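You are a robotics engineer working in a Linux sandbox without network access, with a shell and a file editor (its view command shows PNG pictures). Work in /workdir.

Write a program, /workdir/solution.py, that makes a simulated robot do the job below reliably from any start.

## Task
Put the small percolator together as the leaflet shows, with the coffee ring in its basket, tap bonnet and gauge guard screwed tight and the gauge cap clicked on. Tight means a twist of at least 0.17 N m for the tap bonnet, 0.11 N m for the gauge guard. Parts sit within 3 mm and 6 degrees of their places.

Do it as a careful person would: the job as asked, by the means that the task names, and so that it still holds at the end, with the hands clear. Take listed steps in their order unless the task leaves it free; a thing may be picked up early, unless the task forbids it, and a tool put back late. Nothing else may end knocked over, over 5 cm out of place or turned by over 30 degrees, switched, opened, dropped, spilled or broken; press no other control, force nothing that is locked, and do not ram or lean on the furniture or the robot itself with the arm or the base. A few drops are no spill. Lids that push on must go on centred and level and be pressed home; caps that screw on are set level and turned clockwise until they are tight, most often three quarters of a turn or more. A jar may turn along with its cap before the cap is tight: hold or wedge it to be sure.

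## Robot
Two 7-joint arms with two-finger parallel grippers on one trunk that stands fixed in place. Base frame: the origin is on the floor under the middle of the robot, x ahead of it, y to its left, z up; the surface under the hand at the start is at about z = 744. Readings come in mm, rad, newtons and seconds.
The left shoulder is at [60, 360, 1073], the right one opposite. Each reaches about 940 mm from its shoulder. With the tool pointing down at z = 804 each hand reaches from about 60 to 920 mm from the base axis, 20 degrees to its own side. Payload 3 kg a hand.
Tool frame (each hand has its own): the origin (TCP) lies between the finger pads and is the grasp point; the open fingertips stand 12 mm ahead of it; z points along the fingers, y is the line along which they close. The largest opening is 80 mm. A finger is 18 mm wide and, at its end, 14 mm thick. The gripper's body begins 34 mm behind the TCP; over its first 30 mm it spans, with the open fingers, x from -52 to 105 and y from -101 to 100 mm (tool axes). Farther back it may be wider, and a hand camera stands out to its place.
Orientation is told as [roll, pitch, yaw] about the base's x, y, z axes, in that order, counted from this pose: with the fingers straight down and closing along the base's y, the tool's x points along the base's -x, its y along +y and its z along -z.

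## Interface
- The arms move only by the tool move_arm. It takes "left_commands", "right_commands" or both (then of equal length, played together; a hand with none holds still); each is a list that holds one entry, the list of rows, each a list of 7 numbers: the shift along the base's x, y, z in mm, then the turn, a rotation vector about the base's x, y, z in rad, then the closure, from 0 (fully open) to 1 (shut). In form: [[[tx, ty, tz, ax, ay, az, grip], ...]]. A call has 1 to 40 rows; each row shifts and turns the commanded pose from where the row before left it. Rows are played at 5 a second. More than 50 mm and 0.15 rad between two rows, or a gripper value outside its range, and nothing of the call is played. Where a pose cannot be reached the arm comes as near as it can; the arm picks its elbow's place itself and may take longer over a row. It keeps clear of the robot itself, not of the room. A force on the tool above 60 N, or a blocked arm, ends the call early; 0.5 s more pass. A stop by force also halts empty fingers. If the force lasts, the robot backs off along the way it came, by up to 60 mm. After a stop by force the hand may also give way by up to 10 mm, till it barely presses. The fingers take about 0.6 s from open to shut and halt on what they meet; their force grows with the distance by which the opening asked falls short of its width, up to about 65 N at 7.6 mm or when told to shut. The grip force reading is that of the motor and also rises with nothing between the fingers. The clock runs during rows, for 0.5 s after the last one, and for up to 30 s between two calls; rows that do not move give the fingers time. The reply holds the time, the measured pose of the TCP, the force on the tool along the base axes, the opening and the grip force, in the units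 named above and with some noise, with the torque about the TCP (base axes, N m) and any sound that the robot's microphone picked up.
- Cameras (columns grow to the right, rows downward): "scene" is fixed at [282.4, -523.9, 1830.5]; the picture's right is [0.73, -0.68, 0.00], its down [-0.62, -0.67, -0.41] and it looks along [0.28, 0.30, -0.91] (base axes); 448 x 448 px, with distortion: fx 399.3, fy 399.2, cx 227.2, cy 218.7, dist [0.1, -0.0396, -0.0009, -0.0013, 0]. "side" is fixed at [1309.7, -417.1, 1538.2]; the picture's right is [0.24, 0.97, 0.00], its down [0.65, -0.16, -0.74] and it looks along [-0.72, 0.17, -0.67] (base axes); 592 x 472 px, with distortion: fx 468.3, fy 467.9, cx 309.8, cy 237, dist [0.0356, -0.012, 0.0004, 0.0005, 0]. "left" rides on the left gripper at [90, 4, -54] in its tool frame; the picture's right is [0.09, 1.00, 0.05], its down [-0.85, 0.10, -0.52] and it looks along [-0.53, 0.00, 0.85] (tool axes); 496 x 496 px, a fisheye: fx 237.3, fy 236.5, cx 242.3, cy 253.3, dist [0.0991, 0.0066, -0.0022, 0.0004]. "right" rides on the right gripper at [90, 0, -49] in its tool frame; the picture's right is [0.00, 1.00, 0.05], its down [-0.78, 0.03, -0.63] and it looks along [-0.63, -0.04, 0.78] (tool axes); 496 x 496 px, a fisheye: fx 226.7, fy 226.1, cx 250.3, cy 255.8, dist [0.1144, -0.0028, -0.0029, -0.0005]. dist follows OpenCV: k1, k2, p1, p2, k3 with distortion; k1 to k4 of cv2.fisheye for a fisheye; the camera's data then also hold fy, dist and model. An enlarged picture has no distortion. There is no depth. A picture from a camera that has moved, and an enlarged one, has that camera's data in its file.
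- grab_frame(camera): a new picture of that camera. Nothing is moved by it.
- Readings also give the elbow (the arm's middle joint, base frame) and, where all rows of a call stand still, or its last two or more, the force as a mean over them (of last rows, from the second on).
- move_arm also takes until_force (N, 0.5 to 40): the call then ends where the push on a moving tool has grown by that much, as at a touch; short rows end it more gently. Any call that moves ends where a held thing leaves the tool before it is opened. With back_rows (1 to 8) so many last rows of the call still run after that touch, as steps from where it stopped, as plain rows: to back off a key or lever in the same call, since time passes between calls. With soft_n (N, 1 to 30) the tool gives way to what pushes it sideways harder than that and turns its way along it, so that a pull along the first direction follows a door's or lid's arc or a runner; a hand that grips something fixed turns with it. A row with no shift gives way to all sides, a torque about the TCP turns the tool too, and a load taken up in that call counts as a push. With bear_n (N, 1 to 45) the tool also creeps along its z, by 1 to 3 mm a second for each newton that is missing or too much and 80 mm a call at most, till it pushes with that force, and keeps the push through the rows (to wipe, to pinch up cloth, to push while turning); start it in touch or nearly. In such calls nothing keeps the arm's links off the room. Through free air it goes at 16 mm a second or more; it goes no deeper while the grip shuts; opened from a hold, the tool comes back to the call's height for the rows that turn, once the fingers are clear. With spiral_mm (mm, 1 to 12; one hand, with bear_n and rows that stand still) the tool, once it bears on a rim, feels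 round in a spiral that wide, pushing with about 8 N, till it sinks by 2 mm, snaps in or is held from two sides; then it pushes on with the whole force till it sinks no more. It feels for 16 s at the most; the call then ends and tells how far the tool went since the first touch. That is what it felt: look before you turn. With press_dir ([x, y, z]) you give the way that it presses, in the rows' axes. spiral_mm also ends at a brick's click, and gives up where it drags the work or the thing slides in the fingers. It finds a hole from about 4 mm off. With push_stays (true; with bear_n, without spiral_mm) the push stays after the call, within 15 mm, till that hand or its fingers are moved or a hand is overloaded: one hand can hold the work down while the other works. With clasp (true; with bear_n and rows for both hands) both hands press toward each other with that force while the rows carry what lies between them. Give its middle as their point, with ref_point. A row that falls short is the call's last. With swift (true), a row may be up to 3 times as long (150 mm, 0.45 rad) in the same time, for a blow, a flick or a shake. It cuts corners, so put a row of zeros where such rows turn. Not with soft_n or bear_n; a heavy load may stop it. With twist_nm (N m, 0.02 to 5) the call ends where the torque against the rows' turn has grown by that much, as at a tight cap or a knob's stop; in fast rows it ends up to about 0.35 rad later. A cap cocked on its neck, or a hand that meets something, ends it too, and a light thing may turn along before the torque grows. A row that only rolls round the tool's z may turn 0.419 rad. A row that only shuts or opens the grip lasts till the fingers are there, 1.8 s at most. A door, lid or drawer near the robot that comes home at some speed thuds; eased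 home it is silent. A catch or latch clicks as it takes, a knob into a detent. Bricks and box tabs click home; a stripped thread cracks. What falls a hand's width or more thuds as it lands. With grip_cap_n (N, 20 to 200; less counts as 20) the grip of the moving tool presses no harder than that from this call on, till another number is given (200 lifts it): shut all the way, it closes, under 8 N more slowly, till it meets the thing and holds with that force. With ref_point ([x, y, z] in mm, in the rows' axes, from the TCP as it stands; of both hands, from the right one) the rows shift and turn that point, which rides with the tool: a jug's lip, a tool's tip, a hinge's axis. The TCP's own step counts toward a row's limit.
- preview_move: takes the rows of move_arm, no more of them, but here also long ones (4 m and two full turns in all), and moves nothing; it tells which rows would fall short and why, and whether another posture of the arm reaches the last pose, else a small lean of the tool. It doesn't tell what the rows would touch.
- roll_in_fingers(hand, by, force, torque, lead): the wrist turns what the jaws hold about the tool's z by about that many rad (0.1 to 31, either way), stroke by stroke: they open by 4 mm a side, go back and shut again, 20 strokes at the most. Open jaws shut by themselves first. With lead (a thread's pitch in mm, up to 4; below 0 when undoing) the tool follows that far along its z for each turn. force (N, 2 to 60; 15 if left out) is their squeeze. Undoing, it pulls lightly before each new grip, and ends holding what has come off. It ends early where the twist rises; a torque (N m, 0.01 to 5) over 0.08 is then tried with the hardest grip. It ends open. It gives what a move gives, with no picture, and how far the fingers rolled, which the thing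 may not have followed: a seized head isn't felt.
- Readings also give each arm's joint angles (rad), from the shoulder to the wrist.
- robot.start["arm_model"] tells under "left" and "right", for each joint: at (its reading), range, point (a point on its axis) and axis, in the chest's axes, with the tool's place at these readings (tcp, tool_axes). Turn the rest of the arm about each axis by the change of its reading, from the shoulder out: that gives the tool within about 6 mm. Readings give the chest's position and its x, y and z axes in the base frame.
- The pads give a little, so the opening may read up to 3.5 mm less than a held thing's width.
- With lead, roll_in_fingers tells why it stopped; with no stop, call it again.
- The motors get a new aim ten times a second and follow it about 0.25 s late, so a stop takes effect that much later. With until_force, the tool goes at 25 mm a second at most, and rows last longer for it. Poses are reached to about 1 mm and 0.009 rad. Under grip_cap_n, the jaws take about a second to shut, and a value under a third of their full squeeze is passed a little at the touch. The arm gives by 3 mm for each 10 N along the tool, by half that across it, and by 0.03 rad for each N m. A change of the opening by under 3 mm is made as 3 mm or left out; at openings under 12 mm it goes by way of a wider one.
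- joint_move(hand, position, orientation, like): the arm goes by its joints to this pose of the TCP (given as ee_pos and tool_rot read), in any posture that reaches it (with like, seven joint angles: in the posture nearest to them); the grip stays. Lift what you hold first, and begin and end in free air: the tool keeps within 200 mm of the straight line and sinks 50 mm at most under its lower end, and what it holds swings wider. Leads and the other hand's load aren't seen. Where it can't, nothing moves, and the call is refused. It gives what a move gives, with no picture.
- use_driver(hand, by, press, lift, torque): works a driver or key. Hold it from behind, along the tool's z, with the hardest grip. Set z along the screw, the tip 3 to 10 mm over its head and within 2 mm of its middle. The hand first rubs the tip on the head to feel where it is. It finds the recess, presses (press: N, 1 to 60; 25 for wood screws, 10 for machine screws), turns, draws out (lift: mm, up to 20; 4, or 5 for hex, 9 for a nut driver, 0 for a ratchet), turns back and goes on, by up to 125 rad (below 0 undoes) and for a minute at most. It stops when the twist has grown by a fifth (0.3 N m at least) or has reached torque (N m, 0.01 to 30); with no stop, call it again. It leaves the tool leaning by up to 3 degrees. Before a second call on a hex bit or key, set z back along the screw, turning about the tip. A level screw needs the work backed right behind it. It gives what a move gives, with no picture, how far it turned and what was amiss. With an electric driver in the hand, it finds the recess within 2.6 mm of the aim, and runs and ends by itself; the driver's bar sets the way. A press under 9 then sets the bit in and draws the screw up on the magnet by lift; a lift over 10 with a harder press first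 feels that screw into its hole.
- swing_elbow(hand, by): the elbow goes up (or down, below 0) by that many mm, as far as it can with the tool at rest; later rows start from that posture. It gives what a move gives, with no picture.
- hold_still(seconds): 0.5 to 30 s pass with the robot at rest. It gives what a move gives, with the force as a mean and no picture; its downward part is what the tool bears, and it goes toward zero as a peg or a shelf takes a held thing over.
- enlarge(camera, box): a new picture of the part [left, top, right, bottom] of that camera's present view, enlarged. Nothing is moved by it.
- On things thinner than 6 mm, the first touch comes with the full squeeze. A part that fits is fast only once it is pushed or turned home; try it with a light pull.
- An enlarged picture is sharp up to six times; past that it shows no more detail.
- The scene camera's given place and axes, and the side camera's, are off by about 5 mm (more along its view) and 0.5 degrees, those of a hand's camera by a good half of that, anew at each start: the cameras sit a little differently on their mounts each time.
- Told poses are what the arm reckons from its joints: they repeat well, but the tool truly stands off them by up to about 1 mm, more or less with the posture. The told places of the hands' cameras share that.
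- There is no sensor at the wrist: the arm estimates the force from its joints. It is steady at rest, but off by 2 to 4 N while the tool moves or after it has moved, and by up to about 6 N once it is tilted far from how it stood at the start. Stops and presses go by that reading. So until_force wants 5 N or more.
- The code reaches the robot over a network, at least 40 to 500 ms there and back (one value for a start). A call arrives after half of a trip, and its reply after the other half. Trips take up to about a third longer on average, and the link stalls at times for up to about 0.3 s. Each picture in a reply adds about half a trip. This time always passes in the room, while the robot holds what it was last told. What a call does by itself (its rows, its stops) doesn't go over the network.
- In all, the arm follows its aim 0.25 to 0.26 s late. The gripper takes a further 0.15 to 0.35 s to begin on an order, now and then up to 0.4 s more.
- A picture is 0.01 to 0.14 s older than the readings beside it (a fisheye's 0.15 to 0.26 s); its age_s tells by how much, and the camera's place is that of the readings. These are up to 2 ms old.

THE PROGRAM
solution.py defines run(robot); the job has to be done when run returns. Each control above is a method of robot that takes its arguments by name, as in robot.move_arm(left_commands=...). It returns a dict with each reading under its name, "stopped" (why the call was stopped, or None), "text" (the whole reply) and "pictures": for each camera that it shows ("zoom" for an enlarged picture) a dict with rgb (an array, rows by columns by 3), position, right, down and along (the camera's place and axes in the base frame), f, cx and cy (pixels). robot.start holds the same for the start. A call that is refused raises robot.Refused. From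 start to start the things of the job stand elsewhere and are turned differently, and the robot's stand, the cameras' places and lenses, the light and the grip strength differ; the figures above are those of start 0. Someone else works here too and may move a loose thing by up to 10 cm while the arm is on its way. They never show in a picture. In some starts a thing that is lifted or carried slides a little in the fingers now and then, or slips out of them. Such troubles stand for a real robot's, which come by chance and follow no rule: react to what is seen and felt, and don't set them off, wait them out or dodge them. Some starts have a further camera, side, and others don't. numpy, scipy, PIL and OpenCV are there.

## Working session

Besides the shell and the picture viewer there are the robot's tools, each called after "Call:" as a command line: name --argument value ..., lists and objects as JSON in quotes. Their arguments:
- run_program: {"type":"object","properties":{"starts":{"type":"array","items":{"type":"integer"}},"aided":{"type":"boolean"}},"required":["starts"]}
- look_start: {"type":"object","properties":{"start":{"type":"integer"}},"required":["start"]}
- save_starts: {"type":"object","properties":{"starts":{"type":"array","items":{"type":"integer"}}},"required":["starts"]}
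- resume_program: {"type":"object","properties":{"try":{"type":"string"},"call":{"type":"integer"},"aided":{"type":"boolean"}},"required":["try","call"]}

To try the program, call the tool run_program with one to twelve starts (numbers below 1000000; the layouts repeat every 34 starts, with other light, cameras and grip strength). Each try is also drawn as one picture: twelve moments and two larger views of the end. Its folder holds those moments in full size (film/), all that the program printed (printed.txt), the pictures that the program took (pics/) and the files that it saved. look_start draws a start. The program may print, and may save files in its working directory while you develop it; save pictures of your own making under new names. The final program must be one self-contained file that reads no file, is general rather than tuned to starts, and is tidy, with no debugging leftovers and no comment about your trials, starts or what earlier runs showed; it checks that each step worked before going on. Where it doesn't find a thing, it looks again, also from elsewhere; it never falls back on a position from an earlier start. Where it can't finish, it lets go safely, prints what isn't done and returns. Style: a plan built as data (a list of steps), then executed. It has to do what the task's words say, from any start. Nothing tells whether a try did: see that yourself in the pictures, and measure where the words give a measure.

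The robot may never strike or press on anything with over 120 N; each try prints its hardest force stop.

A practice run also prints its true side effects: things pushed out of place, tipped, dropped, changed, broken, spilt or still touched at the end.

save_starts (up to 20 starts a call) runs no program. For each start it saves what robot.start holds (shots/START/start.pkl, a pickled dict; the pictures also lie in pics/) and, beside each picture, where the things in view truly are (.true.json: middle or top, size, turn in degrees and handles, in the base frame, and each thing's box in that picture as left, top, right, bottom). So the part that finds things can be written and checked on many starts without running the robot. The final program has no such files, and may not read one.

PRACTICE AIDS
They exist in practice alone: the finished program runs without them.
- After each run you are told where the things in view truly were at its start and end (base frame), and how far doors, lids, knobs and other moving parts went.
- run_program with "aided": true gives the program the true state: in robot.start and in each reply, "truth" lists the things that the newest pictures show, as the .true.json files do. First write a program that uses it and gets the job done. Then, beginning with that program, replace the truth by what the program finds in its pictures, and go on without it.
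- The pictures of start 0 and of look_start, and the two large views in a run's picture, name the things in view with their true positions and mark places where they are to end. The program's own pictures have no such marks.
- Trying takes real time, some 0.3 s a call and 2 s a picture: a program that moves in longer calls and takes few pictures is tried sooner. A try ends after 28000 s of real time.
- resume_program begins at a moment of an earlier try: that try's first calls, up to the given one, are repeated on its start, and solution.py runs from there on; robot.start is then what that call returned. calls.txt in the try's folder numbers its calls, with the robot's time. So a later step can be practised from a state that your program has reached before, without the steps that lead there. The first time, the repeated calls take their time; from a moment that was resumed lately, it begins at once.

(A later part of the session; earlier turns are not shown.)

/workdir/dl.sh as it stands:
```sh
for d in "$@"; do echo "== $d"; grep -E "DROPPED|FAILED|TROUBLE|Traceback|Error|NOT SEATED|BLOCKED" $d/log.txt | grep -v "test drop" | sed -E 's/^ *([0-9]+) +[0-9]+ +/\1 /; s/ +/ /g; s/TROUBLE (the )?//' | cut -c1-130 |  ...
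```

Call:
run_program --starts '[136,137,138,139]' --aided true

```text
start 136: the program ran to its end; ended at 1099 s after 830 calls; force stops 0; side effects: none; picture: runs/058_start136/film.png
truly, at the start (base frame, mm): pump stem middle [707.0, -54.0, 823.0], turned 0.0 degrees; stem spring middle [697.0, -12.0, 756.0], turned 19.0 degrees; coffee basket middle [740.0, 84.0, 772.0], turned 134.0 degrees; coffee filter ring middle [478.0, -462.0, 757.0], turned 56.0 degrees; spreader plate middle [569.0, 26.0, 756.0], turned 33.0 degrees; percolator lid middle [576.0, -596.0, 771.0], turned 109.0 degrees; tap seat cup middle [655.0, 107.0, 767.0], turned -18.0 degrees; tap spring middle [787.0, -108.0, 751.0], turned -56.0 degrees; sight tube middle [574.0, -481.0, 811.0], turned -112.0 degrees; tap bonnet middle [608.0, 154.0, 776.0], turned 142.0 degrees; gauge guard middle [635.0, -493.0, 810.0], turned -133.0 degrees; gauge cap middle [445.0, -557.0, 760.0], turned -169.0 degrees; small percolator middle [674.0, -275.0, 856.0], turned -126.0 degrees; basket tray middle [658.0, 60.0, 750.0], turned -113.0 degrees; lid tray middle [544.0, -561.0, 756.0], turned -99.0 degrees
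truly, at the end (base frame, mm): pump stem middle [698.0, -291.0, 881.0], turned 1.0 degrees; stem spring middle [698.0, -291.0, 885.0], turned 20.0 degrees; coffee basket middle [774.0, -155.0, 776.0], turned 125.0 degrees; coffee filter ring middle [479.0, -463.0, 757.0], turned 56.0 degrees; spreader plate middle [569.0, 26.0, 756.0], turned 33.0 degrees; percolator lid middle [575.0, -596.0, 771.0], turned 109.0 degrees; tap seat cup middle [591.0, -217.0, 837.0], turned 61.0 degrees; tap spring middle [754.0, -98.0, 751.0], turned 142.0 degrees; sight tube middle [575.0, -481.0, 811.0], turned -112.0 degrees; tap bonnet middle [608.0, 154.0, 776.0], turned 142.0 degrees; gauge guard middle [602.0, -268.0, 793.0], turned -11.0 degrees; gauge cap middle [446.0, -558.0, 760.0], turned -169.0 degrees; lid tray middle [545.0, -562.0, 756.0], turned -99.0 degrees

start 137: the program ran to its end; ended at 1153 s after 827 calls; force stops 0; side effects: none; picture: runs/058_start137/film.png
truly, at the start (base frame, mm): pump stem middle [741.0, 71.0, 814.0], turned -160.0 degrees; stem spring middle [679.0, 72.0, 747.0], turned -55.0 degrees; coffee basket middle [755.0, 207.0, 763.0], turned -119.0 degrees; coffee filter ring middle [512.0, -327.0, 748.0], turned -25.0 degrees; spreader plate middle [606.0, 147.0, 747.0], turned 80.0 degrees; percolator lid middle [574.0, -486.0, 762.0], turned -84.0 degrees; tap seat cup middle [642.0, 242.0, 758.0], turned -108.0 degrees; tap spring middle [669.0, 344.0, 742.0], turned 4.0 degrees; sight tube middle [606.0, -336.0, 802.0], turned -15.0 degrees; tap bonnet middle [604.0, 253.0, 767.0], turned 100.0 degrees; gauge guard middle [673.0, -358.0, 801.0], turned 170.0 degrees; gauge cap middle [438.0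, -393.0, 751.0], turned 28.0 degrees; basket tray middle [676.0, 177.0, 741.0], turned -105.0 degrees; small percolator middle [675.0, -131.0, 847.0], turned -54.0 degrees
truly, at the end (base frame, mm): pump stem middle [690.0, -116.0, 873.0], turned 148.0 degrees; stem spring middle [689.0, -116.0, 877.0], turned -100.0 degrees; coffee basket middle [687.0, -116.0, 910.0], turned -121.0 degrees; coffee filter ring middle [648.0, -123.0, 927.0], turned -51.0 degrees; spreader plate middle [606.0, 147.0, 747.0], turned 80.0 degrees; percolator lid middle [574.0, -487.0, 762.0], turned -84.0 degrees; tap seat cup middle [592.0, -191.0, 828.0], turned -79.0 degrees; tap spring middle [593.0, -190.0, 832.0], turned 155.0 degrees; sight tube middle [689.0, -233.0, 888.0], turned 144.0 degrees; tap bonnet middle [592.0, -173.0, 751.0], turned -67.0 degrees; gauge guard middle [688.0, -233.0, 884.0], turned -174.0 degrees; gauge cap middle [688.0, -233.0, 951.0], turned 93.0 degrees

start 138: the program ran to its end; ended at 167 s after 150 calls; force stops 0; side effects: none; picture: runs/058_start138/film.png
truly, at the start (base frame, mm): pump stem middle [726.0, 350.0, 814.0], turned -11.0 degrees; stem spring middle [667.0, 313.0, 747.0], turned 69.0 degrees; coffee basket middle [634.0, 458.0, 764.0], turned 100.0 degrees; coffee filter ring middle [657.0, -127.0, 748.0], turned -145.0 degrees; spreader plate middle [577.0, 293.0, 747.0], turned -1.0 degrees; percolator lid middle [779.0, -213.0, 763.0], turned -64.0 degrees; tap seat cup middle [484.0, 443.0, 758.0], turned 75.0 degrees; tap spring middle [657.0, 360.0, 746.0], turned 168.0 degrees; sight tube middle [761.0, -104.0, 803.0], turned 63.0 degrees; tap bonnet middle [478.0, 372.0, 767.0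], turned 90.0 degrees; gauge guard middle [830.0, -78.0, 802.0], turned 168.0 degrees; gauge cap middle [621.0, -253.0, 751.0], turned -85.0 degrees; basket tray middle [605.0, 375.0, 741.0], turned -58.0 degrees; small percolator middle [736.0, 107.0, 848.0], turned -81.0 degrees; lid tray middle [738.0, -185.0, 747.0], turned -85.0 degrees
truly, at the end (base frame, mm): pump stem middle [882.0, 222.0, 748.0], turned -21.0 degrees; stem spring middle [667.0, 313.0, 747.0], turned 69.0 degrees; coffee basket middle [634.0, 458.0, 764.0], turned 100.0 degrees; coffee filter ring middle [657.0, -127.0, 748.0], turned -145.0 degrees; spreader plate middle [577.0, 293.0, 747.0], turned -1.0 degrees; percolator lid middle [779.0, -213.0, 763.0], turned -64.0 degrees; tap seat cup middle [484.0, 443.0, 758.0], turned 75.0 degrees; tap spring middle [657.0, 360.0, 746.0], turned 168.0 degrees; sight tube middle [761.0, -104.0, 803.0], turned 63.0 degrees; tap bonnet middle [478.0, 372.0, 767.0], turned 90.0 degrees; gauge guard middle [830.0, -78.0, 802.0], turned 168.0 degrees; gauge cap middle [621.0, -253.0, 751.0], turned -85.0 degrees; small percolator middle [736.0, 107.0, 848.0], turned -81.0 degrees; percolator leaflet middle [963.0, 445.0, 868.0], turned -89.0 degrees; basket tray middle [605.0, 375.0, 741.0], turned -58.0 degrees

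start 139: the program ran to its end; ended at 1247 s after 785 calls; force stops 0; side effects: none; picture: runs/058_start139/film.png
truly, at the start (base frame, mm): pump stem middle [757.0, -78.0, 825.0], turned -53.0 degrees; stem spring middle [772.0, 166.0, 754.0], turned 102.0 degrees; coffee basket middle [764.0, 81.0, 775.0], turned 74.0 degrees; coffee filter ring middle [470.0, -515.0, 759.0], turned -71.0 degrees; spreader plate middle [629.0, -21.0, 758.0], turned -154.0 degrees; percolator lid middle [593.0, -635.0, 774.0], turned 8.0 degrees; tap seat cup middle [721.0, -2.0, 769.0], turned -137.0 degrees; tap spring middle [684.0, -94.0, 757.0], turned 94.0 degrees; sight tube middle [570.0, -493.0, 814.0], turned 68.0 degrees; tap bonnet middle [644.0, 105.0, 767.0], turned -45.0 degrees; gauge guard middle [635.0, -499.0, 813.0], turned 27.0 degrees; gauge cap middle [436.0, -620.0, 762.0], turned 159.0 degrees; small percolator middle [652.0, -276.0, 859.0], turned -140.0 degrees; basket tray middle [691.0, 27.0, 752.0], turned -105.0 degrees; lid tray middle [553.0, -578.0, 758.0], turned -91.0 degrees
truly, at the end (base frame, mm): pump stem middle [671.0, -302.0, 885.0], turned -90.0 degrees; coffee basket middle [670.0, -305.0, 921.0], turned -27.0 degrees; coffee filter ring middle [668.0, -345.0, 939.0], turned -11.0 degrees; spreader plate middle [607.0, -15.0, 758.0], turned -156.0 degrees; percolator lid middle [593.0, -635.0, 774.0], turned 8.0 degrees; tap seat cup middle [584.0, -201.0, 841.0], turned -161.0 degrees; tap spring middle [589.0, -229.0, 754.0], turned 137.0 degrees; sight tube middle [572.0, -494.0, 814.0], turned 68.0 degrees; tap bonnet middle [625.0, 111.0, 767.0], turned -45.0 degrees; gauge guard middle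 [587.0, -390.0, 757.0], turned -106.0 degrees; gauge cap middle [438.0, -621.0, 762.0], turned 159.0 degrees; lid tray middle [555.0, -580.0, 758.0], turned -91.0 degrees
```

```bash
cd /workdir && sh dl.sh runs/058* 2>&1 | cut -c1-220; grep -l Traceback runs/058*/log.txt
```

```text
== runs/058_start136

232 DROPPED basket [ 752.9 -150.6 1060.1] ([774.0, -155.0, 776.0], 7)
315 FAILED basket the basket was not found ([774.0, -155.0, 776.0], 7)
441 DROPPED seat cup [ 588.3 -213.6 936. ] ([622.0, -117.0, 753.0], 90)
464 seat cup cannot reach its place as it lies in the fingers
642 FAILED tap spring the tap spring was not found ([754.0, -98.0, 751.0], 0)
657 DROPPED gauge guard [ 580.1 -323.1 1042.7] ([602.0, -268.0, 793.0], 48)
709 neither hand can bring the gauge guard to its place
827 FAILED gauge guard the gauge guard was not found ([602.0, -268.0, 793.0], 48)
== runs/058_start137

46 DROPPED pump stem [ 723.7 50.1 1018. ] ([646.0, -8.0, 749.0], 97)
334 DROPPED coffee ring [ 617.8 -113.4 1020.1] ([648.0, -124.0, 927.0], 57)
423 FAILED coffee ring the coffee ring was not found ([648.0, -124.0, 927.0], 57)
495 BLOCKED 109.17
504 BLOCKED 110.38
533 DROPPED bonnet [ 589.8 -193.6 955.2] ([592.0, -173.0, 751.0], 94)
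544 neither hand can bring the bonnet to its place (x9)
598 FAILED bonnet neither hand can bring the bonnet to its place ([592.0, -173.0, 751.0], 94)
614 DROPPED gauge guard [ 687.5 -233.7 1028.2] ([689.0, -233.0, 884.0], 0)
705 DROPPED sight tube [ 688.6 -234.3 1127.8] ([654.0, -382.0, 746.0], 90)
781 DROPPED gauge cap [ 583.1 -300.1 931.4] ([549.0, -324.0, 751.0], 0)
== runs/058_start138

55 DROPPED pump stem [ 750. 190.5 1142. ] ([882.0, 222.0, 748.0], 96)
83 neither hand can bring the pump stem to its place (x9)
147 FAILED pump stem neither hand can bring the pump stem to its place ([882.0, 222.0, 748.0], 96)
149 left hand has no free way (x10)
149 FAILED seat cup the left hand has no free way ([484.0, 443.0, 758.0], 0)
150 left hand has no free way (x10)
150 FAILED gauge guard the left hand has no free way ([830.0, -78.0, 802.0], 0)
== runs/058_start139

68 DROPPED pump stem [ 713.5 -187.9 1145.6] ([850.0, -109.0, 759.0], 96)
322 DROPPED basket [ 738.6 -183.4 1063.3] ([807.0, -194.0, 771.0], 0)
383 DROPPED coffee ring [ 728.4 -337.4 1025.2] ([672.0, -347.0, 939.0], 56)
474 FAILED coffee ring the coffee ring was not found ([672.0, -347.0, 939.0], 56)
547 DROPPED tap spring [ 614.7 -150.4 916.8] ([589.0, -229.0, 754.0], 90)
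674 FAILED tap spring the tap spring was not found ([589.0, -229.0, 754.0], 90)
689 DROPPED gauge guard [ 620.1 -462.7 1017.2] ([575.0, -423.0, 765.0], 97)
697 neither hand can bring the gauge guard to its place
711 hand met something over the gauge guard (x4)
745 gauge guard is not between the fingers
766 hand met something over the gauge guard (x3)
782 FAILED gauge guard the hand met something over the gauge guard ([587.0, -390.0, 757.0], 90)
```

```bash
cd /workdir && cat lg.sh; sh lg.sh 058_start138 83 150 "refine\|suspect\|tray" | cut -c1-200 | tail -50
```

```text
# usage: lg.sh run from to [grep -v pattern]
awk -v a=$2 -v b=$3 '$1>=a && $1<=b' runs/$1/log.txt | grep -v "${4:-XXXX}" | sed 's/  */ /g; s/the force on the tool changed.*/touch/; s/\[ /[/g; s/ \]/]/g' | cut -c1-150
 144 143 examine pump stem m 0.56 s 0.96 d [2.9 0.3 -3.4] lean 94.9 err [0.2 -0.6 -4.] #79
 145 143 examine pump stem m 0.17 s 0.97 d [0.8 -0.4 -0.2] lean 96.8 err [-56. 48.2 -0.5] #80
 146 143 examine pump stem m 0.28 s 0.97 d [0.4 1.2 -0.] lean 93.4 err [-8.7 5.8 -0.7] #81
 146 143 TROUBLE neither hand can bring the pump stem to its place
 147 148 FAILED pump stem neither hand can bring the pump stem to its place ([882.0, 222.0, 748.0], 96)
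 148 149 STEP fit seat cup
 148 149 plan left direct [-30. 0. 22.] [-30. 0. 22.] 7.51
 149 151 TROUBLE the left hand has no free way
 149 151 plan left direct [-30. 0. 22.] [-30. 0. 22.] 7.51
 149 151 TROUBLE the left hand has no free way
 149 151 plan left direct [-30. 0. 22.] [-30. 0. 22.] 7.51
 149 151 TROUBLE the left hand has no free way
 149 151 plan left direct [-30. 0. 22.] [-30. 0. 22.] 7.51
 149 151 TROUBLE the left hand has no free way
 149 151 plan left direct [-30. 0. 22.] [-30. 0. 22.] 7.51
 149 151 TROUBLE the left hand has no free way
 149 151 plan left direct [-30. 0. 22.] [-30. 0. 22.] 7.51
 149 151 TROUBLE the left hand has no free way
 149 151 plan left direct [-30. 0. 22.] [-30. 0. 22.] 7.51
 149 151 TROUBLE the left hand has no free way
 149 151 plan left direct [-30. 0. 22.] [-30. 0. 22.] 7.51
 149 151 TROUBLE the left hand has no free way
 149 151 plan left direct [-30. 0. 22.] [-30. 0. 22.] 7.51
 149 151 TROUBLE the left hand has no free way
 149 151 plan left direct [-30. 0. 22.] [-30. 0. 22.] 7.51
 149 151 TROUBLE the left hand has no free way
 149 151 FAILED seat cup the left hand has no free way ([484.0, 443.0, 758.0], 0)
 149 151 STEP fit gauge guard
 149 151 plan right direct [60. 0. 15.] [60. -0. 15.] 5.68
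 150 167 TROUBLE the left hand has no free way
 150 167 plan right direct [60. 0. 15.] [60. -0. 15.] 5.68
 150 167 TROUBLE the left hand has no free way
 150 167 plan right direct [60. 0. 15.] [60. -0. 15.] 5.68
 150 167 TROUBLE the left hand has no free way
 150 167 plan right direct [60. 0. 15.] [60. -0. 15.] 5.68
 150 167 TROUBLE the left hand has no free way
 150 167 plan right direct [60. 0. 15.] [60. -0. 15.] 5.68
 150 167 TROUBLE the left hand has no free way
 150 167 plan right direct [60. 0. 15.] [60. -0. 15.] 5.68
 150 167 TROUBLE the left hand has no free way
 150 167 plan right direct [60. 0. 15.] [60. -0. 15.] 5.68
 150 167 TROUBLE the left hand has no free way
 150 167 plan right direct [60. 0. 15.] [60. -0. 15.] 5.68
 150 167 TROUBLE the left hand has no free way
 150 167 plan right direct [60. 0. 15.] [60. -0. 15.] 5.68
 150 167 TROUBLE the left hand has no free way
 150 167 plan right direct [60. 0. 15.] [60. -0. 15.] 5.68
 150 167 TROUBLE the left hand has no free way
 150 167 FAILED gauge guard the left hand has no free way ([830.0, -78.0, 802.0], 0)
 150 167 END
```

```bash
cd /workdir && sh lg.sh 058_start136 232 316 "refine\|suspect\|tray" | cut -c1-200 | grep -v "tap spring" | tail -50
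```

```text
 232 283 DROPPED basket [752.9 -150.6 1060.1] ([774.0, -155.0, 776.0], 7)
 232 283 TROUBLE test drop
 233 284 FIND basket [752.9 -150.6 1060.1] 180.0
 233 284 travel right [770.67 -66.23 979.84] [75. 0. 0.]
 236 287 examine basket m 0.31 s 0.98 d [-0. -0.8 0.9] lean 0.0 err [-1. -1.7 -4.3] #151
 237 287 examine basket m 0.09 s 1.00 d [-0.4 -0.5 0.1] lean 0.0 err [17.9 8.2 -6.6] #152
 237 287 travel right [717.91 -263.14 1079.84] [75. 0. 0.]
 240 291 examine basket m 0.08 s 0.90 d [0.2 -0.1 0.1] lean 0.0 err [-145.6 253.3 -2.6] #153
 241 291 examine basket m 0.06 s 0.84 d [0.4 0.1 0.] lean 0.0 err [-204.9 182.4 -2.6] #154
 248 291 travel right [605.15 -185.35 979.84] [15. 0. 0.]
 251 297 examine basket m 0.18 s 0.70 d [-0.1 -0.3 0.4] lean 0.0 err [6.2 1.1 -6.1] #155
 251 297 travel right [727.85 -152.47 1109.84] [15. 0. 0.]
 259 301 travel right [748.23 -284.32 1109.84] [90. 0. 0.]
 267 305 perched basket m 0.38 s 0.94 d [0. 0. 0.] lean 33.5 err [3.9 0.8 -7.7] #156
 267 305 perched basket m 0.33 s 0.98 d [0. 0. 0.] lean 49.2 err [50.6 -12.2 152.7] #157
 267 305 perched basket m 0.19 s 0.66 d [0. 0. 0.] lean 60.4 err [166.2 127.9 117.7] #158
 267 305 perched basket m 0.19 s 1.00 d [0. 0. 0.] lean 48.8 err [-227.9 241.2 18.8] #159
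 267 305 perched basket m 0.38 s 0.71 d [0. 0. 0.] lean 49.8 err [-256.5 5.9 35.4] #160
 267 305 perched basket m 0.42 s 0.53 d [0. 0. 0.] lean 49.9 err [-119.2 -215.9 244.5] #161
 267 305 perched basket m 0.17 s 0.67 d [0. 0. 0.] lean 49.2 err [100.6 -36.7 89.] #162
 267 305 travel right [691.21 -526.59 1079.84] [90. 0. 0.]
 270 328 examine basket m 0.08 s 0.75 d [-1.4 -6.5 -0.] lean 0.0 err [-292.2 -318.6 -2.7] #163
 271 328 examine basket m 0.06 s 1.00 d [-1.9 2.2 0.2] lean 0.0 err [-348.9 78.4 -6.5] #164
 272 328 examine basket m 0.06 s 0.88 d [4.1 -0. -0.1] lean 0.0 err [-299.8 130.8 -6.7] #165
 279 328 travel left [719.18 123.89 1079.84] [45. 0. 0.]
 283 338 examine basket m 0.31 s 0.76 d [0.3 1.1 -0.] lean 0.0 err [1.6 -8.3 -6.7] #166
 284 338 examine basket m 0.18 s 0.68 d [3.9 -0.2 0.2] lean 0.0 err [22. -30.2 -6.5] #167
 292 338 examine basket m 0.30 s 0.78 d [0. 0.3 -0.] lean 0.0 err [1.5 -8.5 -6.7] #168
 293 338 examine basket m 0.21 s 0.68 d [0.9 0.3 0.1] lean 0.0 err [22.1 -30.2 -6.5] #169
 294 338 examine basket m 0.15 s 0.51 d [-0.8 -2.8 -0.] lean 0.0 err [-347.5 204. -6.7] #170
 294 338 travel right [526.7 -569.47 1079.84] [45. 0. 0.]
 297 345 examine basket m 0.04 s 1.00 d [-1.2 -1.2 -0.2] lean 0.0 err [-420. -167.9 -7.] #171
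 298 345 examine basket m 0.08 s 0.81 d [-0.6 1.5 0.] lean 0.0 err [-283.2 -310.2 -2.7] #172
 305 345 travel left [578.45 -85.05 980.42] [45. 0. 0.]
 308 352 examine basket m 0.00 s 1.00 d [1.1 0.8 0.1] lean 50.1 err [-255.4 6.7 35.5] #173
 311 361 travel right [773.24 -68.1 932.81] [90. 0. 0.]
 313 366 examine basket m 0.31 s 1.00 d [-3.1 3.5 2.4] lean 20.7 err [0.9 4.3 -5.3] #174
 313 366 travel right [650.17 -284.76 1189.54] [90. 0. 0.]
 315 371 examine basket m 0.05 s 1.00 d [-3.7 0.7 -0.1] lean 50.0 err [-122.8 -215.2 244.5] #175
 315 371 FAILED basket the basket was not found ([774.0, -155.0, 776.0], 7)
 315 371 STEP fit seat cup
 315 371 plan left direct [-15. 0. 22.] [-45. 0. 22.] 9.33
```

```bash
cd /workdir && cat dev/e_plan.py dev/h_planner.py
```

```text
# ---------------------------------------------------------------- planning

WIDEST = 80.0
EMPTY = 1.5     # shut fingers that are nearer to each other hold nothing
PAD = 3.5       # the pads' middle lies this far ahead of the TCP
RELEASE = 8.0   # the fingers open by this much to let go
HOVER = 8.0     # a part is lined up this far over what it goes onto
CLEAR = 185.0   # this far over the table the hand clears all loose parts
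HIGH = 335.0    # and this far it clears everything
HAND = np.concatenate([
    box_points((-21, -101, -60), (21, 101, -34), 14), box_points((-29, -101, -105), (29, 101, -70), 18),
    box_points((-52, -17, -82), (-30, 17, -44), 13), box_points((30, -26, -92), (107, 26, -46), 15),
    (46 * level(span(0, 2 * pi, 0.3)) + span(-230, -110, 20)[:, None, None] * UP).reshape(-1, 3),
    box_points((-25, -88, -160), (25, 88, -125), 25)])
HAND_BALLS = [(0, 0, -5, 28), (75, 0, -68, 42), (0, 0, -65, 54), (0, 70, -70, 48), (0, -70, -70, 48),
              (0, 0, -140, 50), (0, 60, -142, 38), (0, -60, -142, 38), (0, 0, -200, 55)]
YAWS, FINE_YAWS = np.arange(24) * pi / 12, np.arange(72) * pi / 36
TILTS = np.radians([-54, -48, -42, -36, -29, -22, -15, -8, 0, 8, 15, 22, 28])
# Ever more awkward ways to take a part where there is little room, in degrees.
ROLLS, SKEWS = ([0], [-7, 7], [-14, -10, 10, 14], [-22, -18, 18, 22]), (0, 18, 34, 46, 56)


def finger_points(inner, outer):
    """The room that both fingers take at openings between inner and outer."""
    one = np.concatenate([
        box_points((-9, inner / 2 + 3, -5), (9, outer / 2 + 14, 12), 4.5),
        box_points((-10, inner / 2 + 12, -34), (10, outer / 2 + 25, -16), 7)])
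    return np.r_[one, one * vec(1, -1, 1)]


class Relief:
    """How high things stand over the table, as a map."""

    CELL, CORNER, SIZE = 2.0, vec(-100, -1000), (700, 1000)

    def __init__(self, table, clouds):
        points = np.concatenate([np.zeros((1, 3)), *clouds])
        self.maps = {0: np.full(self.SIZE, table, np.float32)}
        np.maximum.at(self.maps[0], self.cells(points), points[:, 2].astype(np.float32))

    def cells(self, points):
        index = np.rint((points[..., :2] - self.CORNER) / self.CELL).astype(int)
        return index[..., 0].clip(0, self.SIZE[0] - 1), index[..., 1].clip(0, self.SIZE[1] - 1)

    def lack(self, points, aside, above):
        """By how much each set of points must rise to keep these distances."""
        if aside not in self.maps:
            size = 2 * ceil(aside / self.CELL) + 1
            disc = cv2.getStructuringElement(cv2.MORPH_ELLIPSE, (size, size))
            self.maps[aside] = cv2.dilate(self.maps[0], disc)
        return np.max(self.maps[aside][self.cells(points)] + above - points[..., 2], -1)


@dataclass(frozen=True)
class Stance:
    """A pose of one hand, and how awkward it is."""
    p: np.ndarray
    yaw: float
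    roll: float = 0.0
    tilt: float = 0.0
    cost: float = 0.0

    @property
    def angles(self):
        return vec(self.yaw, self.roll, self.tilt)

    @cached_property
    def pose(self):
        return Pose(self.p, attitude(self.angles))

    def shifted(self, shift):
        return replace(self, p=self.p + shift)

    def distance(self, other):
        return norm(self.p - other.p) + 100 * norm(wrap(self.angles - other.angles))


def stance_of(pose):
    return Stance(pose.p, *Rotation.from_matrix(pose.R @ TOOL_DOWN).as_euler("ZXY") * (1, 1, -1))


def righting(held):
    """The hand's roll and tilt at which a part held like this is upright."""
    x, y, z = held.axis
    return np.arcsin(y), atan2(-x, -z)


def opening(part, skew):
    """How far the fingers open to take a part that lies between them at this angle."""
    return part.play + (part.width + 18 * abs(sin(skew))) / cos(skew)


def pinched(part, tool, pose):
    """A part's pose in the tool's frame once the pads have centred it, and swung it square if it lies."""
    held = tool.inverse() @ pose
    swing = fallen(pose) * np.arcsin(held.axis[1]) * unit(np.cross((0, 1, 0), held.axis))
    grasp = held.out(held.into(PAD * UP)[2] * UP)
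    return Pose(vec(grasp[0], -part.aside, grasp[2]), turn(swing)) @ held.shifted(-grasp)


def load_of(part, held):
    return np.r_[finger_points(part.width, part.width), held.out(part.shape.cloud[::7])]


def carried(points, p, R):
    return p[:, None] + points @ R.transpose(0, 2, 1)


def rate(chain, relief, p, angles, fingers, rise, top, margin=5):
    """The stances that can be had at most `rise` above p and left upward to `top`, best first."""
    R = attitude(angles)
    hand, tips = carried(HAND, p, R), carried(fingers, p, R)
    lack = np.maximum(relief.lack(hand, margin, 3.5), relief.lack(tips, 2, 1.2)).clip(0)
    keep = (lack <= rise) & (norm(p - chain.shoulder) < 1050)
    if not keep.any():
        return []
    cramped = ((relief.lack(hand, 14, 9) > lack).astype(float) + (relief.lack(hand, 9, 5) > lack)
               + 4 * (relief.lack(hand, 5, 3) > lack) + 1.5 * (relief.lack(tips, 5, 0) > lack + 3))[keep]
    p, angles, lack = (p + lack[:, None] * UP)[keep], angles[keep], lack[keep]
    angles[:, 0] = chain.unwrap(p, angles[:, 0])
    q, slack = chain.posture(p, angles)
    high = np.c_[p[:, :2], np.maximum(p[:, 2] + 30, np.broadcast_to(top, keep.shape)[keep])]
    slack = np.minimum(slack, chain.posture(high, angles)[1] + 0.04)
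    arm = chain.underside(q)
    fine = (slack > 0.016 * margin) & (relief.lack(arm, 2 * margin + 4, margin) <= 0)
    across = (0.3 - p[:, 1] / chain.shoulder[1]).clip(0)
    cost = (cramped + (relief.lack(arm, 30, 30) > 0) + (norm(angles[:, 1:] * (2, 1)) / rad(20)) ** 2
            + 4 * lack / (rise + 2) + 2 * (1 - slack / 0.4).clip(0) ** 2
            + 0.03 * q[:, 6] ** 2 + 0.5 * q[:, 4] ** 2 + 2 * across ** 2)
    return [Stance(p[i], *angles[i], cost[i]) for i in np.argsort(cost) if fine[i]]


def bulk(chain, stances):
    """The middles and radii of balls that fill an arm and its hand in each of these stances."""
    p, angles = np.array([stance.p for stance in stances]), np.array([stance.angles for stance in stances])
    balls = chain.balls(chain.posture(p, angles)[0]) + [(p + attitude(angles) @ ball[:3], ball[3]) for ball in HAND_BALLS]
    return np.stack([middle for middle, _ in balls], 1), vec(*(radius for _, radius in balls))


def apart(many, some):
    """The room between one arm in each of many stances and the other arm in all of some."""
    return (norm(many[0][:, :, None, None] - some[0]) - many[1][:, None, None] - some[1]).min((1, 2, 3))


def arch(heights):
    """The lowest profile without dips that lies over all these heights."""
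    n = np.arange(len(heights))
    i, j, k = n[:, None, None], n[None, :, None], n[None, None, :]
    chord = heights[i] + (heights[j] - heights[i]) * (k - i) / np.maximum(j - i, 1)
    return np.where((i <= k) & (k <= j), chord, -np.inf).max((0, 1))


def route(chain, relief, start, goal, load):
    """Stances that lead up from start, over everything and down to goal, or None."""
    first, last = (replace(end, yaw=chain.unwrap(end.p, end.yaw)).angles for end in (start, goal))
    count = 2 + int(max(norm(goal.p - start.p) / 32, norm(last - first) / 0.12))
    share, angles = np.linspace(0, 1, count), np.linspace(first, last, count)
    R, points = attitude(angles), np.r_[HAND, load]
    for margin, pull in ((26, 0), (26, 70), (26, -70), (14, 0), (14, 70), (14, 140), (9, 40)):
        p = np.linspace(start.p, goal.p, count)
        p -= (pull * np.sin(pi * share))[:, None] * level(heading(p - chain.shoulder))
        lack = np.maximum(relief.lack(carried(points, p, R), margin, margin), 0)
        p[:, 2] += np.maximum.reduce([np.r_[0, lack[:-1]], lack, np.r_[lack[1:], 0]])
        for _ in range(3):
            p[:, 2] = arch(p[:, 2])
            q, slack = chain.posture(p, angles)
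            lack = relief.lack(chain.underside(q), margin, margin).clip(0)
            p[:, 2] += 1.5 * lack
            if slack.min() < 0.02 or not lack.any():
                break
        if slack.min() >= 0.02 and not lack.any():
            return [Stance(place, *turned) for place, turned in zip(p, angles)] + [goal]
    return None


# ---------------------------------------------------------------- choosing hands and stances

@dataclass(frozen=True)
class Move:
    hand: "Hand"
    take: Stance
    put: Stance
    held: Pose    # the part in the tool's frame
    direct: bool  # to the part's seat, and not to a spot from which it is taken anew

    @cached_property
    def cost(self):
        detour = min(3, self.hand.offset(self.take) / 8) + norm(self.take.p - self.hand.aim.p) / 800
        return self.take.cost + self.put.cost + 0.15 * abs(self.take.yaw - self.put.yaw) + detour

    @cached_property
    def end(self):
        return self.put.pose @ self.held


class Planner:
    def __init__(self, hands, scene):
        self.hands, self.scene, self.failed = hands, scene, []

    def wary(self, stance, cost=0.0):
        """The stance with this cost added, and more for each time that a like one has failed."""
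        alike = sum(norm((stance.p - other.p)[:2]) < 90 and norm(wrap(stance.angles - other.angles)) < 0.45 for other in self.failed)
        return replace(stance, cost=stance.cost + cost + 5 * alike)

    def room(self, part):
        """The relief without the part and what lies within it on its seat."""
        within = [name for name in self.scene.seated if PARTS[name].seat is part.seat
                  and (part.seat is not AXIS or name == part.onto) and not part.aside]
        return self.scene.relief(part.name, *within)

    def grips(self, hand, part, pose, relief, angles, rise, offset=0.0, skew=0.0):
        """The stances in which the part lies between the pads, `offset` off their middle."""
        R, (yaw, _, tilt) = attitude(angles), angles.T
        height = part.bite + 8.5 * np.cos(tilt) + 8.85 * np.abs(np.sin(tilt))
        if fallen(pose):
            height[:] = min(part.bite + 8, part.shape.height - 3)
        p = pose.p + height[:, None] * pose.axis + part.aside * R[..., 1] - PAD * R[..., 2] + offset * level(yaw)
        fingers = finger_points(part.width, opening(part, skew))
        return rate(hand.chain, relief, p, angles, fingers, rise, self.scene.table + CLEAR)

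    def snatches(self, hand, part, pose, relief, skew):
        """The stances in which a lying part can be taken anywhere along its length, and by so much aslant."""
        if not fallen(pose) or opening(part, skew) > WIDEST + 4:
            return []
        angles = lattice(heading(pose.axis) + np.unique([-skew, skew, pi - skew, pi + skew]), [0], TILTS)
        bites = span(part.bite, 8, 15) if part.bite > 100 else [part.bite]
        return [self.wary(take) for bite in bites
                for take in self.grips(hand, replace(part, bite=bite), pose, relief, angles, 8, skew=skew)]

    def takes(self, hand, part, pose, relief, rolls=(0.0,)):
        """The stances in which the part can be taken.

        A ring needs room to turn, and falls straightest from fingers that slant so that the camera sees it from above.
        A spring needs enough of it between the pads."""
        if fallen(pose):
            return map(self.wary, self.grips(hand, part, pose, relief, lattice(heading(pose.axis) + vec(0, pi), rolls, TILTS), 8))
        if part.flats:
            angles = lattice(FINE_YAWS, [0], TILTS[np.abs(TILTS) < rad(40)])
            takes = self.grips(hand, part, pose, relief, angles, 1, -1.8 * np.sign(angles[:, 2:]))
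            return [self.wary(take, np.interp(take.tilt, (-0.38, -0.26, -0.14, 0.14, 0.38), (0, 9, 14, 14, 10))) for take in takes
                    if sum(other.tilt == take.tilt and abs(other.yaw - take.yaw) < 0.3 for other in takes) == 7]
        angles = lattice(FINE_YAWS if any(rolls) else YAWS, rolls, TILTS)
        if part.shape.size > 15:
            return map(self.wary, self.grips(hand, part, pose, relief, angles, 3))
        takes, axis = [], pose.out(along(AXIS, part.shape.height * UP, 0.1))
        for offset in (0, -4, 4):
            for take in self.grips(hand, part, pose, relief, angles, 9, offset):
                hold = part.shape.height * np.mean(np.abs(take.pose.into(axis) - PAD * UP).max(1) < 8.5)
                takes += [self.wary(take, abs(offset) / 2 + np.interp(hold, (2.8, 4.5, 6.5, 8), (16, 4, 0.7, 0)))] * bool(hold > 2.8)
        return takes

    def puts(self, hand, part, held, relief, spare=False):
        """The stances in which the held part is on its seat, or so near over it that it can be let go.

        A plan keeps some room to spare, since the part will not lie in the fingers quite as planned.
        A rubber part goes in best, and if it sticks only, while the other hand holds the pot."""
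        roll, tilt = righting(held)
        if not -rad(80) < tilt < rad(55):
            return []
        angles = lattice(YAWS, [roll], [tilt])
        p = self.scene.seat(part, part.rest).p - apply(attitude(angles), held.p)
        top = p[:, 2] + (RIM if part.seat is AXIS else part.entry) + 25 - part.rest
        fingers = finger_points(part.width, part.width + RELEASE)
        puts = rate(hand.chain, relief, p, angles, fingers, part.drop * (1 - 0.07 * spare), top, 4 + spare)
        puts = [self.wary(put, 7 * self.blind(hand, part, held, put, relief) + 2 / len(puts)) for put in puts]
        if part.soft and puts:
            holds, alone = self.holds(hand), 30 if self.scene.wedged(part) else 5
            puts = [put if holds([put]) else replace(put, cost=put.cost + alone) for put in puts]
        return puts

    def blind(self, hand, part, held, put, relief):
        """Whether the pot hides a seat beside it from the hand's camera."""
        mouth, sight = self.scene.seat(part, part.entry).p, put.pose.R @ (hand.bracket.p - held.p)
        return part.seat is not AXIS and relief.lack(along(mouth + 0.4 * sight, mouth + sight, 6), 14, 0) > 0

    def leeway(self, hand):
        """How far to either side the hand can turn the part that it holds on its seat."""
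        turns = {round(wrap(put.yaw - hand.stance.yaw) / YAWS[1])
                 for put in self.puts(hand, hand.part, hand.held, self.room(hand.part))}
        return YAWS[1] * next((vec(low, low + 2) for low in (-1, 0, -2) if {low, low + 1, low + 2} <= turns), vec(-0.4, 0.4))

    def holds(self, hand):
        """A function that tells the stances in which the other hand is over the lid's knob, well clear of those given."""
        chain, angles = self.hands[hand is self.hands[0]].chain, lattice(YAWS, [0], np.radians([-20, 0, 20, 35]))
        p = np.tile(self.scene.poses["lid"].out((SHAPES["lid"].height + 24) * UP), (len(angles), 1))
        holds = [self.wary(hold) for hold in rate(chain, self.scene.relief(), p, angles, finger_points(0, 0), 1, p[:, 2] + 60)]
        others = holds and bulk(chain, holds)

        def clear_of(stances):
            rooms = apart(others, bulk(hand.chain, stances)) if holds else []
            return sorted((replace(hold, cost=hold.cost - room / 12) for hold, room in zip(holds, rooms) if room > 50),
                          key=lambda hold: hold.cost)
        return clear_of

    def rests(self, hand, part, held, relief, spots):
        """The stances in which the held part stands on one of the spots, or else lies on it, or else touches it."""
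        roll, tilt = righting(held)
        for lean in [0] + [sign * rad(lean) for lean, _ in part.shape.lying[:1] for sign in (1, -1)] + [-tilt]:
            angles = np.tile(lattice(YAWS, [roll], [wrap(tilt + lean)]), (len(spots), 1))
            R = attitude(angles)
            p = np.repeat(spots, len(YAWS), 0) - apply(R, held.out(part.shape.middle)) * (1, 1, 0)
            p -= (held.out(part.shape.cloud) @ R[0, 2]).min() * UP
            fingers = finger_points(part.width, part.width + part.play)
            stances = rate(hand.chain, relief, p, angles, fingers, 12 if lean == -tilt else 3, p[:, 2] + 80)
            if stances:
                return stances
        return []

    def fits(self, hand, stance):
        """Whether the hand, with what it holds, can take this stance."""
        load = load_of(hand.part, hand.held)
        return bool(rate(hand.chain, self.scene.relief(), stance.p[None], stance.angles[None], load, 0, stance.p[2]))

    def options(self, part, pose, direct, takes):
        """Moves that take the part from this pose in one of these ways: the best for each way to end, upright ends first."""
        relief, room, moves, tries = self.scene.relief(part.name), self.room(part), [], {}
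        spots = None if direct else self.scene.free_spots(part)
        for hand in self.hands:
            groups = {}
            for take in takes(hand, part, pose, room if self.scene.at_seat(part, pose) else relief):
                held = pinched(part, take.pose, pose)
                groups.setdefault((*np.rint(20 * held.axis), *np.rint(held.p / 3)), []).append((take, held))
            for group in groups.values():
                held = group[0][1]
                puts = self.puts(hand, part, held, room, True) if direct else self.rests(hand, part, held, relief, spots)
                moves += [Move(hand, take, put, held, direct) for take, held in group[:5] for put in puts]
        for move in sorted(moves, key=lambda move: (fallen(move.end), move.cost)):
            end = move.end
            kind = (*np.rint(end.out(part.shape.middle)[:2] / 50), *np.rint(1.2 * end.axis), direct and move.take.tilt)
            if tries.setdefault(kind, 0) < 6:
                over = move.put.shifted((self.scene.seat(part, part.entry + HOVER).p[2] - end.p[2] if direct else 30) * UP)
                way = route(move.hand.chain, relief, move.take.shifted(30 * UP), over, load_of(part, move.held))
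                tries[kind] += 6 if way else 1
                yield from [move] if way else []

    def stands_up(self, part, pose):
        """Whether a part that lies like this can be stood up in one move."""
        relief, spots = self.scene.relief(part.name), self.scene.free_spots(part)
        return any(not fallen(rest.pose @ take.pose.inverse() @ pose)
                   for hand in self.hands for take in self.takes(hand, part, pose, relief) if abs(take.tilt) > rad(20)
                   for rest in self.rests(hand, part, take.pose.inverse() @ pose, relief, spots)[:1])

    def move(self, part):
        """The best move to the part's seat, or to a spot from which that is much easier."""
        pose = self.scene.poses[part.name]
        plans = [(move.cost, move) for move in islice(self.options(part, pose, True, self.takes), 1)]
        for takes in ([partial(self.takes, rolls=np.radians(rolls)) for rolls in ROLLS]
                      + [partial(self.snatches, skew=rad(skew)) for skew in SKEWS]):
            easy = plans and (plans[0][0] < 15 or self.scene.wedged(part))
            relays = list(islice(self.options(part, pose, False, takes), 0 if easy else 28 if fallen(pose) else 6))
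            plans += [(move.cost + onward.cost + 4, move)
                      for move in relays for onward in islice(self.options(part, move.end, True, self.takes), 1)]
            if plans:
                return min(plans, key=lambda plan: plan[0])[1]
            for move in relays:
                if fallen(move.end) and self.stands_up(part, move.end):
                    return move
        return None

    def sweep(self, part, firm, hold):
        """The hand, its first stance and the angle for strokes that screw the part on.

        Light strokes are as long as can be; firm ones are short, and may have to leave room to hold the pot."""
        pose, room, step, runs = self.scene.seat(part, part.home), self.room(part), FINE_YAWS[1], []
        for hand in self.hands:
            for tilt in TILTS[np.abs(TILTS) < rad(31)]:
                run = []
                stances = map(self.wary, self.grips(hand, part, pose, room, lattice(FINE_YAWS, [0], [tilt]), 0.5))
                for stance in sorted(stances, key=lambda stance: stance.yaw):
                    run = [stance] + (run[:3 if firm else 24] if run and stance.yaw - run[0].yaw < 1.5 * step else [])
                    cost = 1.5 * np.mean([one.cost for one in run]) + hand.offset(stance) / 150 - len(run)
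                    runs += [(cost, hand, run)] * (len(run) > 3)
        if not runs:
            raise Trouble(f"no hand has room to turn the {part.name}")
        runs.sort(key=lambda choice: choice[0])
        holds = {hand: self.holds(hand) for hand in self.hands if hold}
        hand, run = next(((hand, run) for cost, hand, run in runs if hold and cost < runs[0][0] + 8 and holds[hand](run[::3])),
                         runs[0][1:])
        return hand, run[0], run[0].yaw - run[-1].yaw

    def lookout(self, point, height, tried=()):
        """A hand and a stance at this height from which it sees the point, away from the eyes tried."""
        relief, choices = self.scene.relief(), []
        grid = lattice(YAWS, [0], np.radians([0, -15]), np.radians([0, 15, 28, 40]))
        angles, slant = grid[:, :3], UP - np.tan(grid[:, 3:]) * level(grid[:, 0])
        for hand in (hand for hand in self.hands if not hand.part):
            bracket = attitude(angles) @ hand.bracket.p
            p = point + (self.scene.table + height + bracket[:, 2:] - point[2]) * slant - bracket
            for stance in rate(hand.chain, relief, p, angles, finger_points(0, WIDEST), 0, p[:, 2]):
                eye = stance.pose.out(hand.bracket.p)
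                cost = (stance.cost + 2.5 * norm((eye - point)[:2]) / (eye - point)[2] + norm(stance.p - hand.aim.p) / 300
                        + 0.5 * abs(stance.yaw - hand.chain.unwrap(hand.aim.p, hand.stance.yaw))
                        + 6 * sum(max(0, 1 - norm((eye - other)[:2]) / 220) for other in tried))
                choices.append((cost, hand, stance))
        if not choices:
            raise OutOfReach("no hand can look there")
        return min(choices, key=lambda choice: choice[0])[1:]
```

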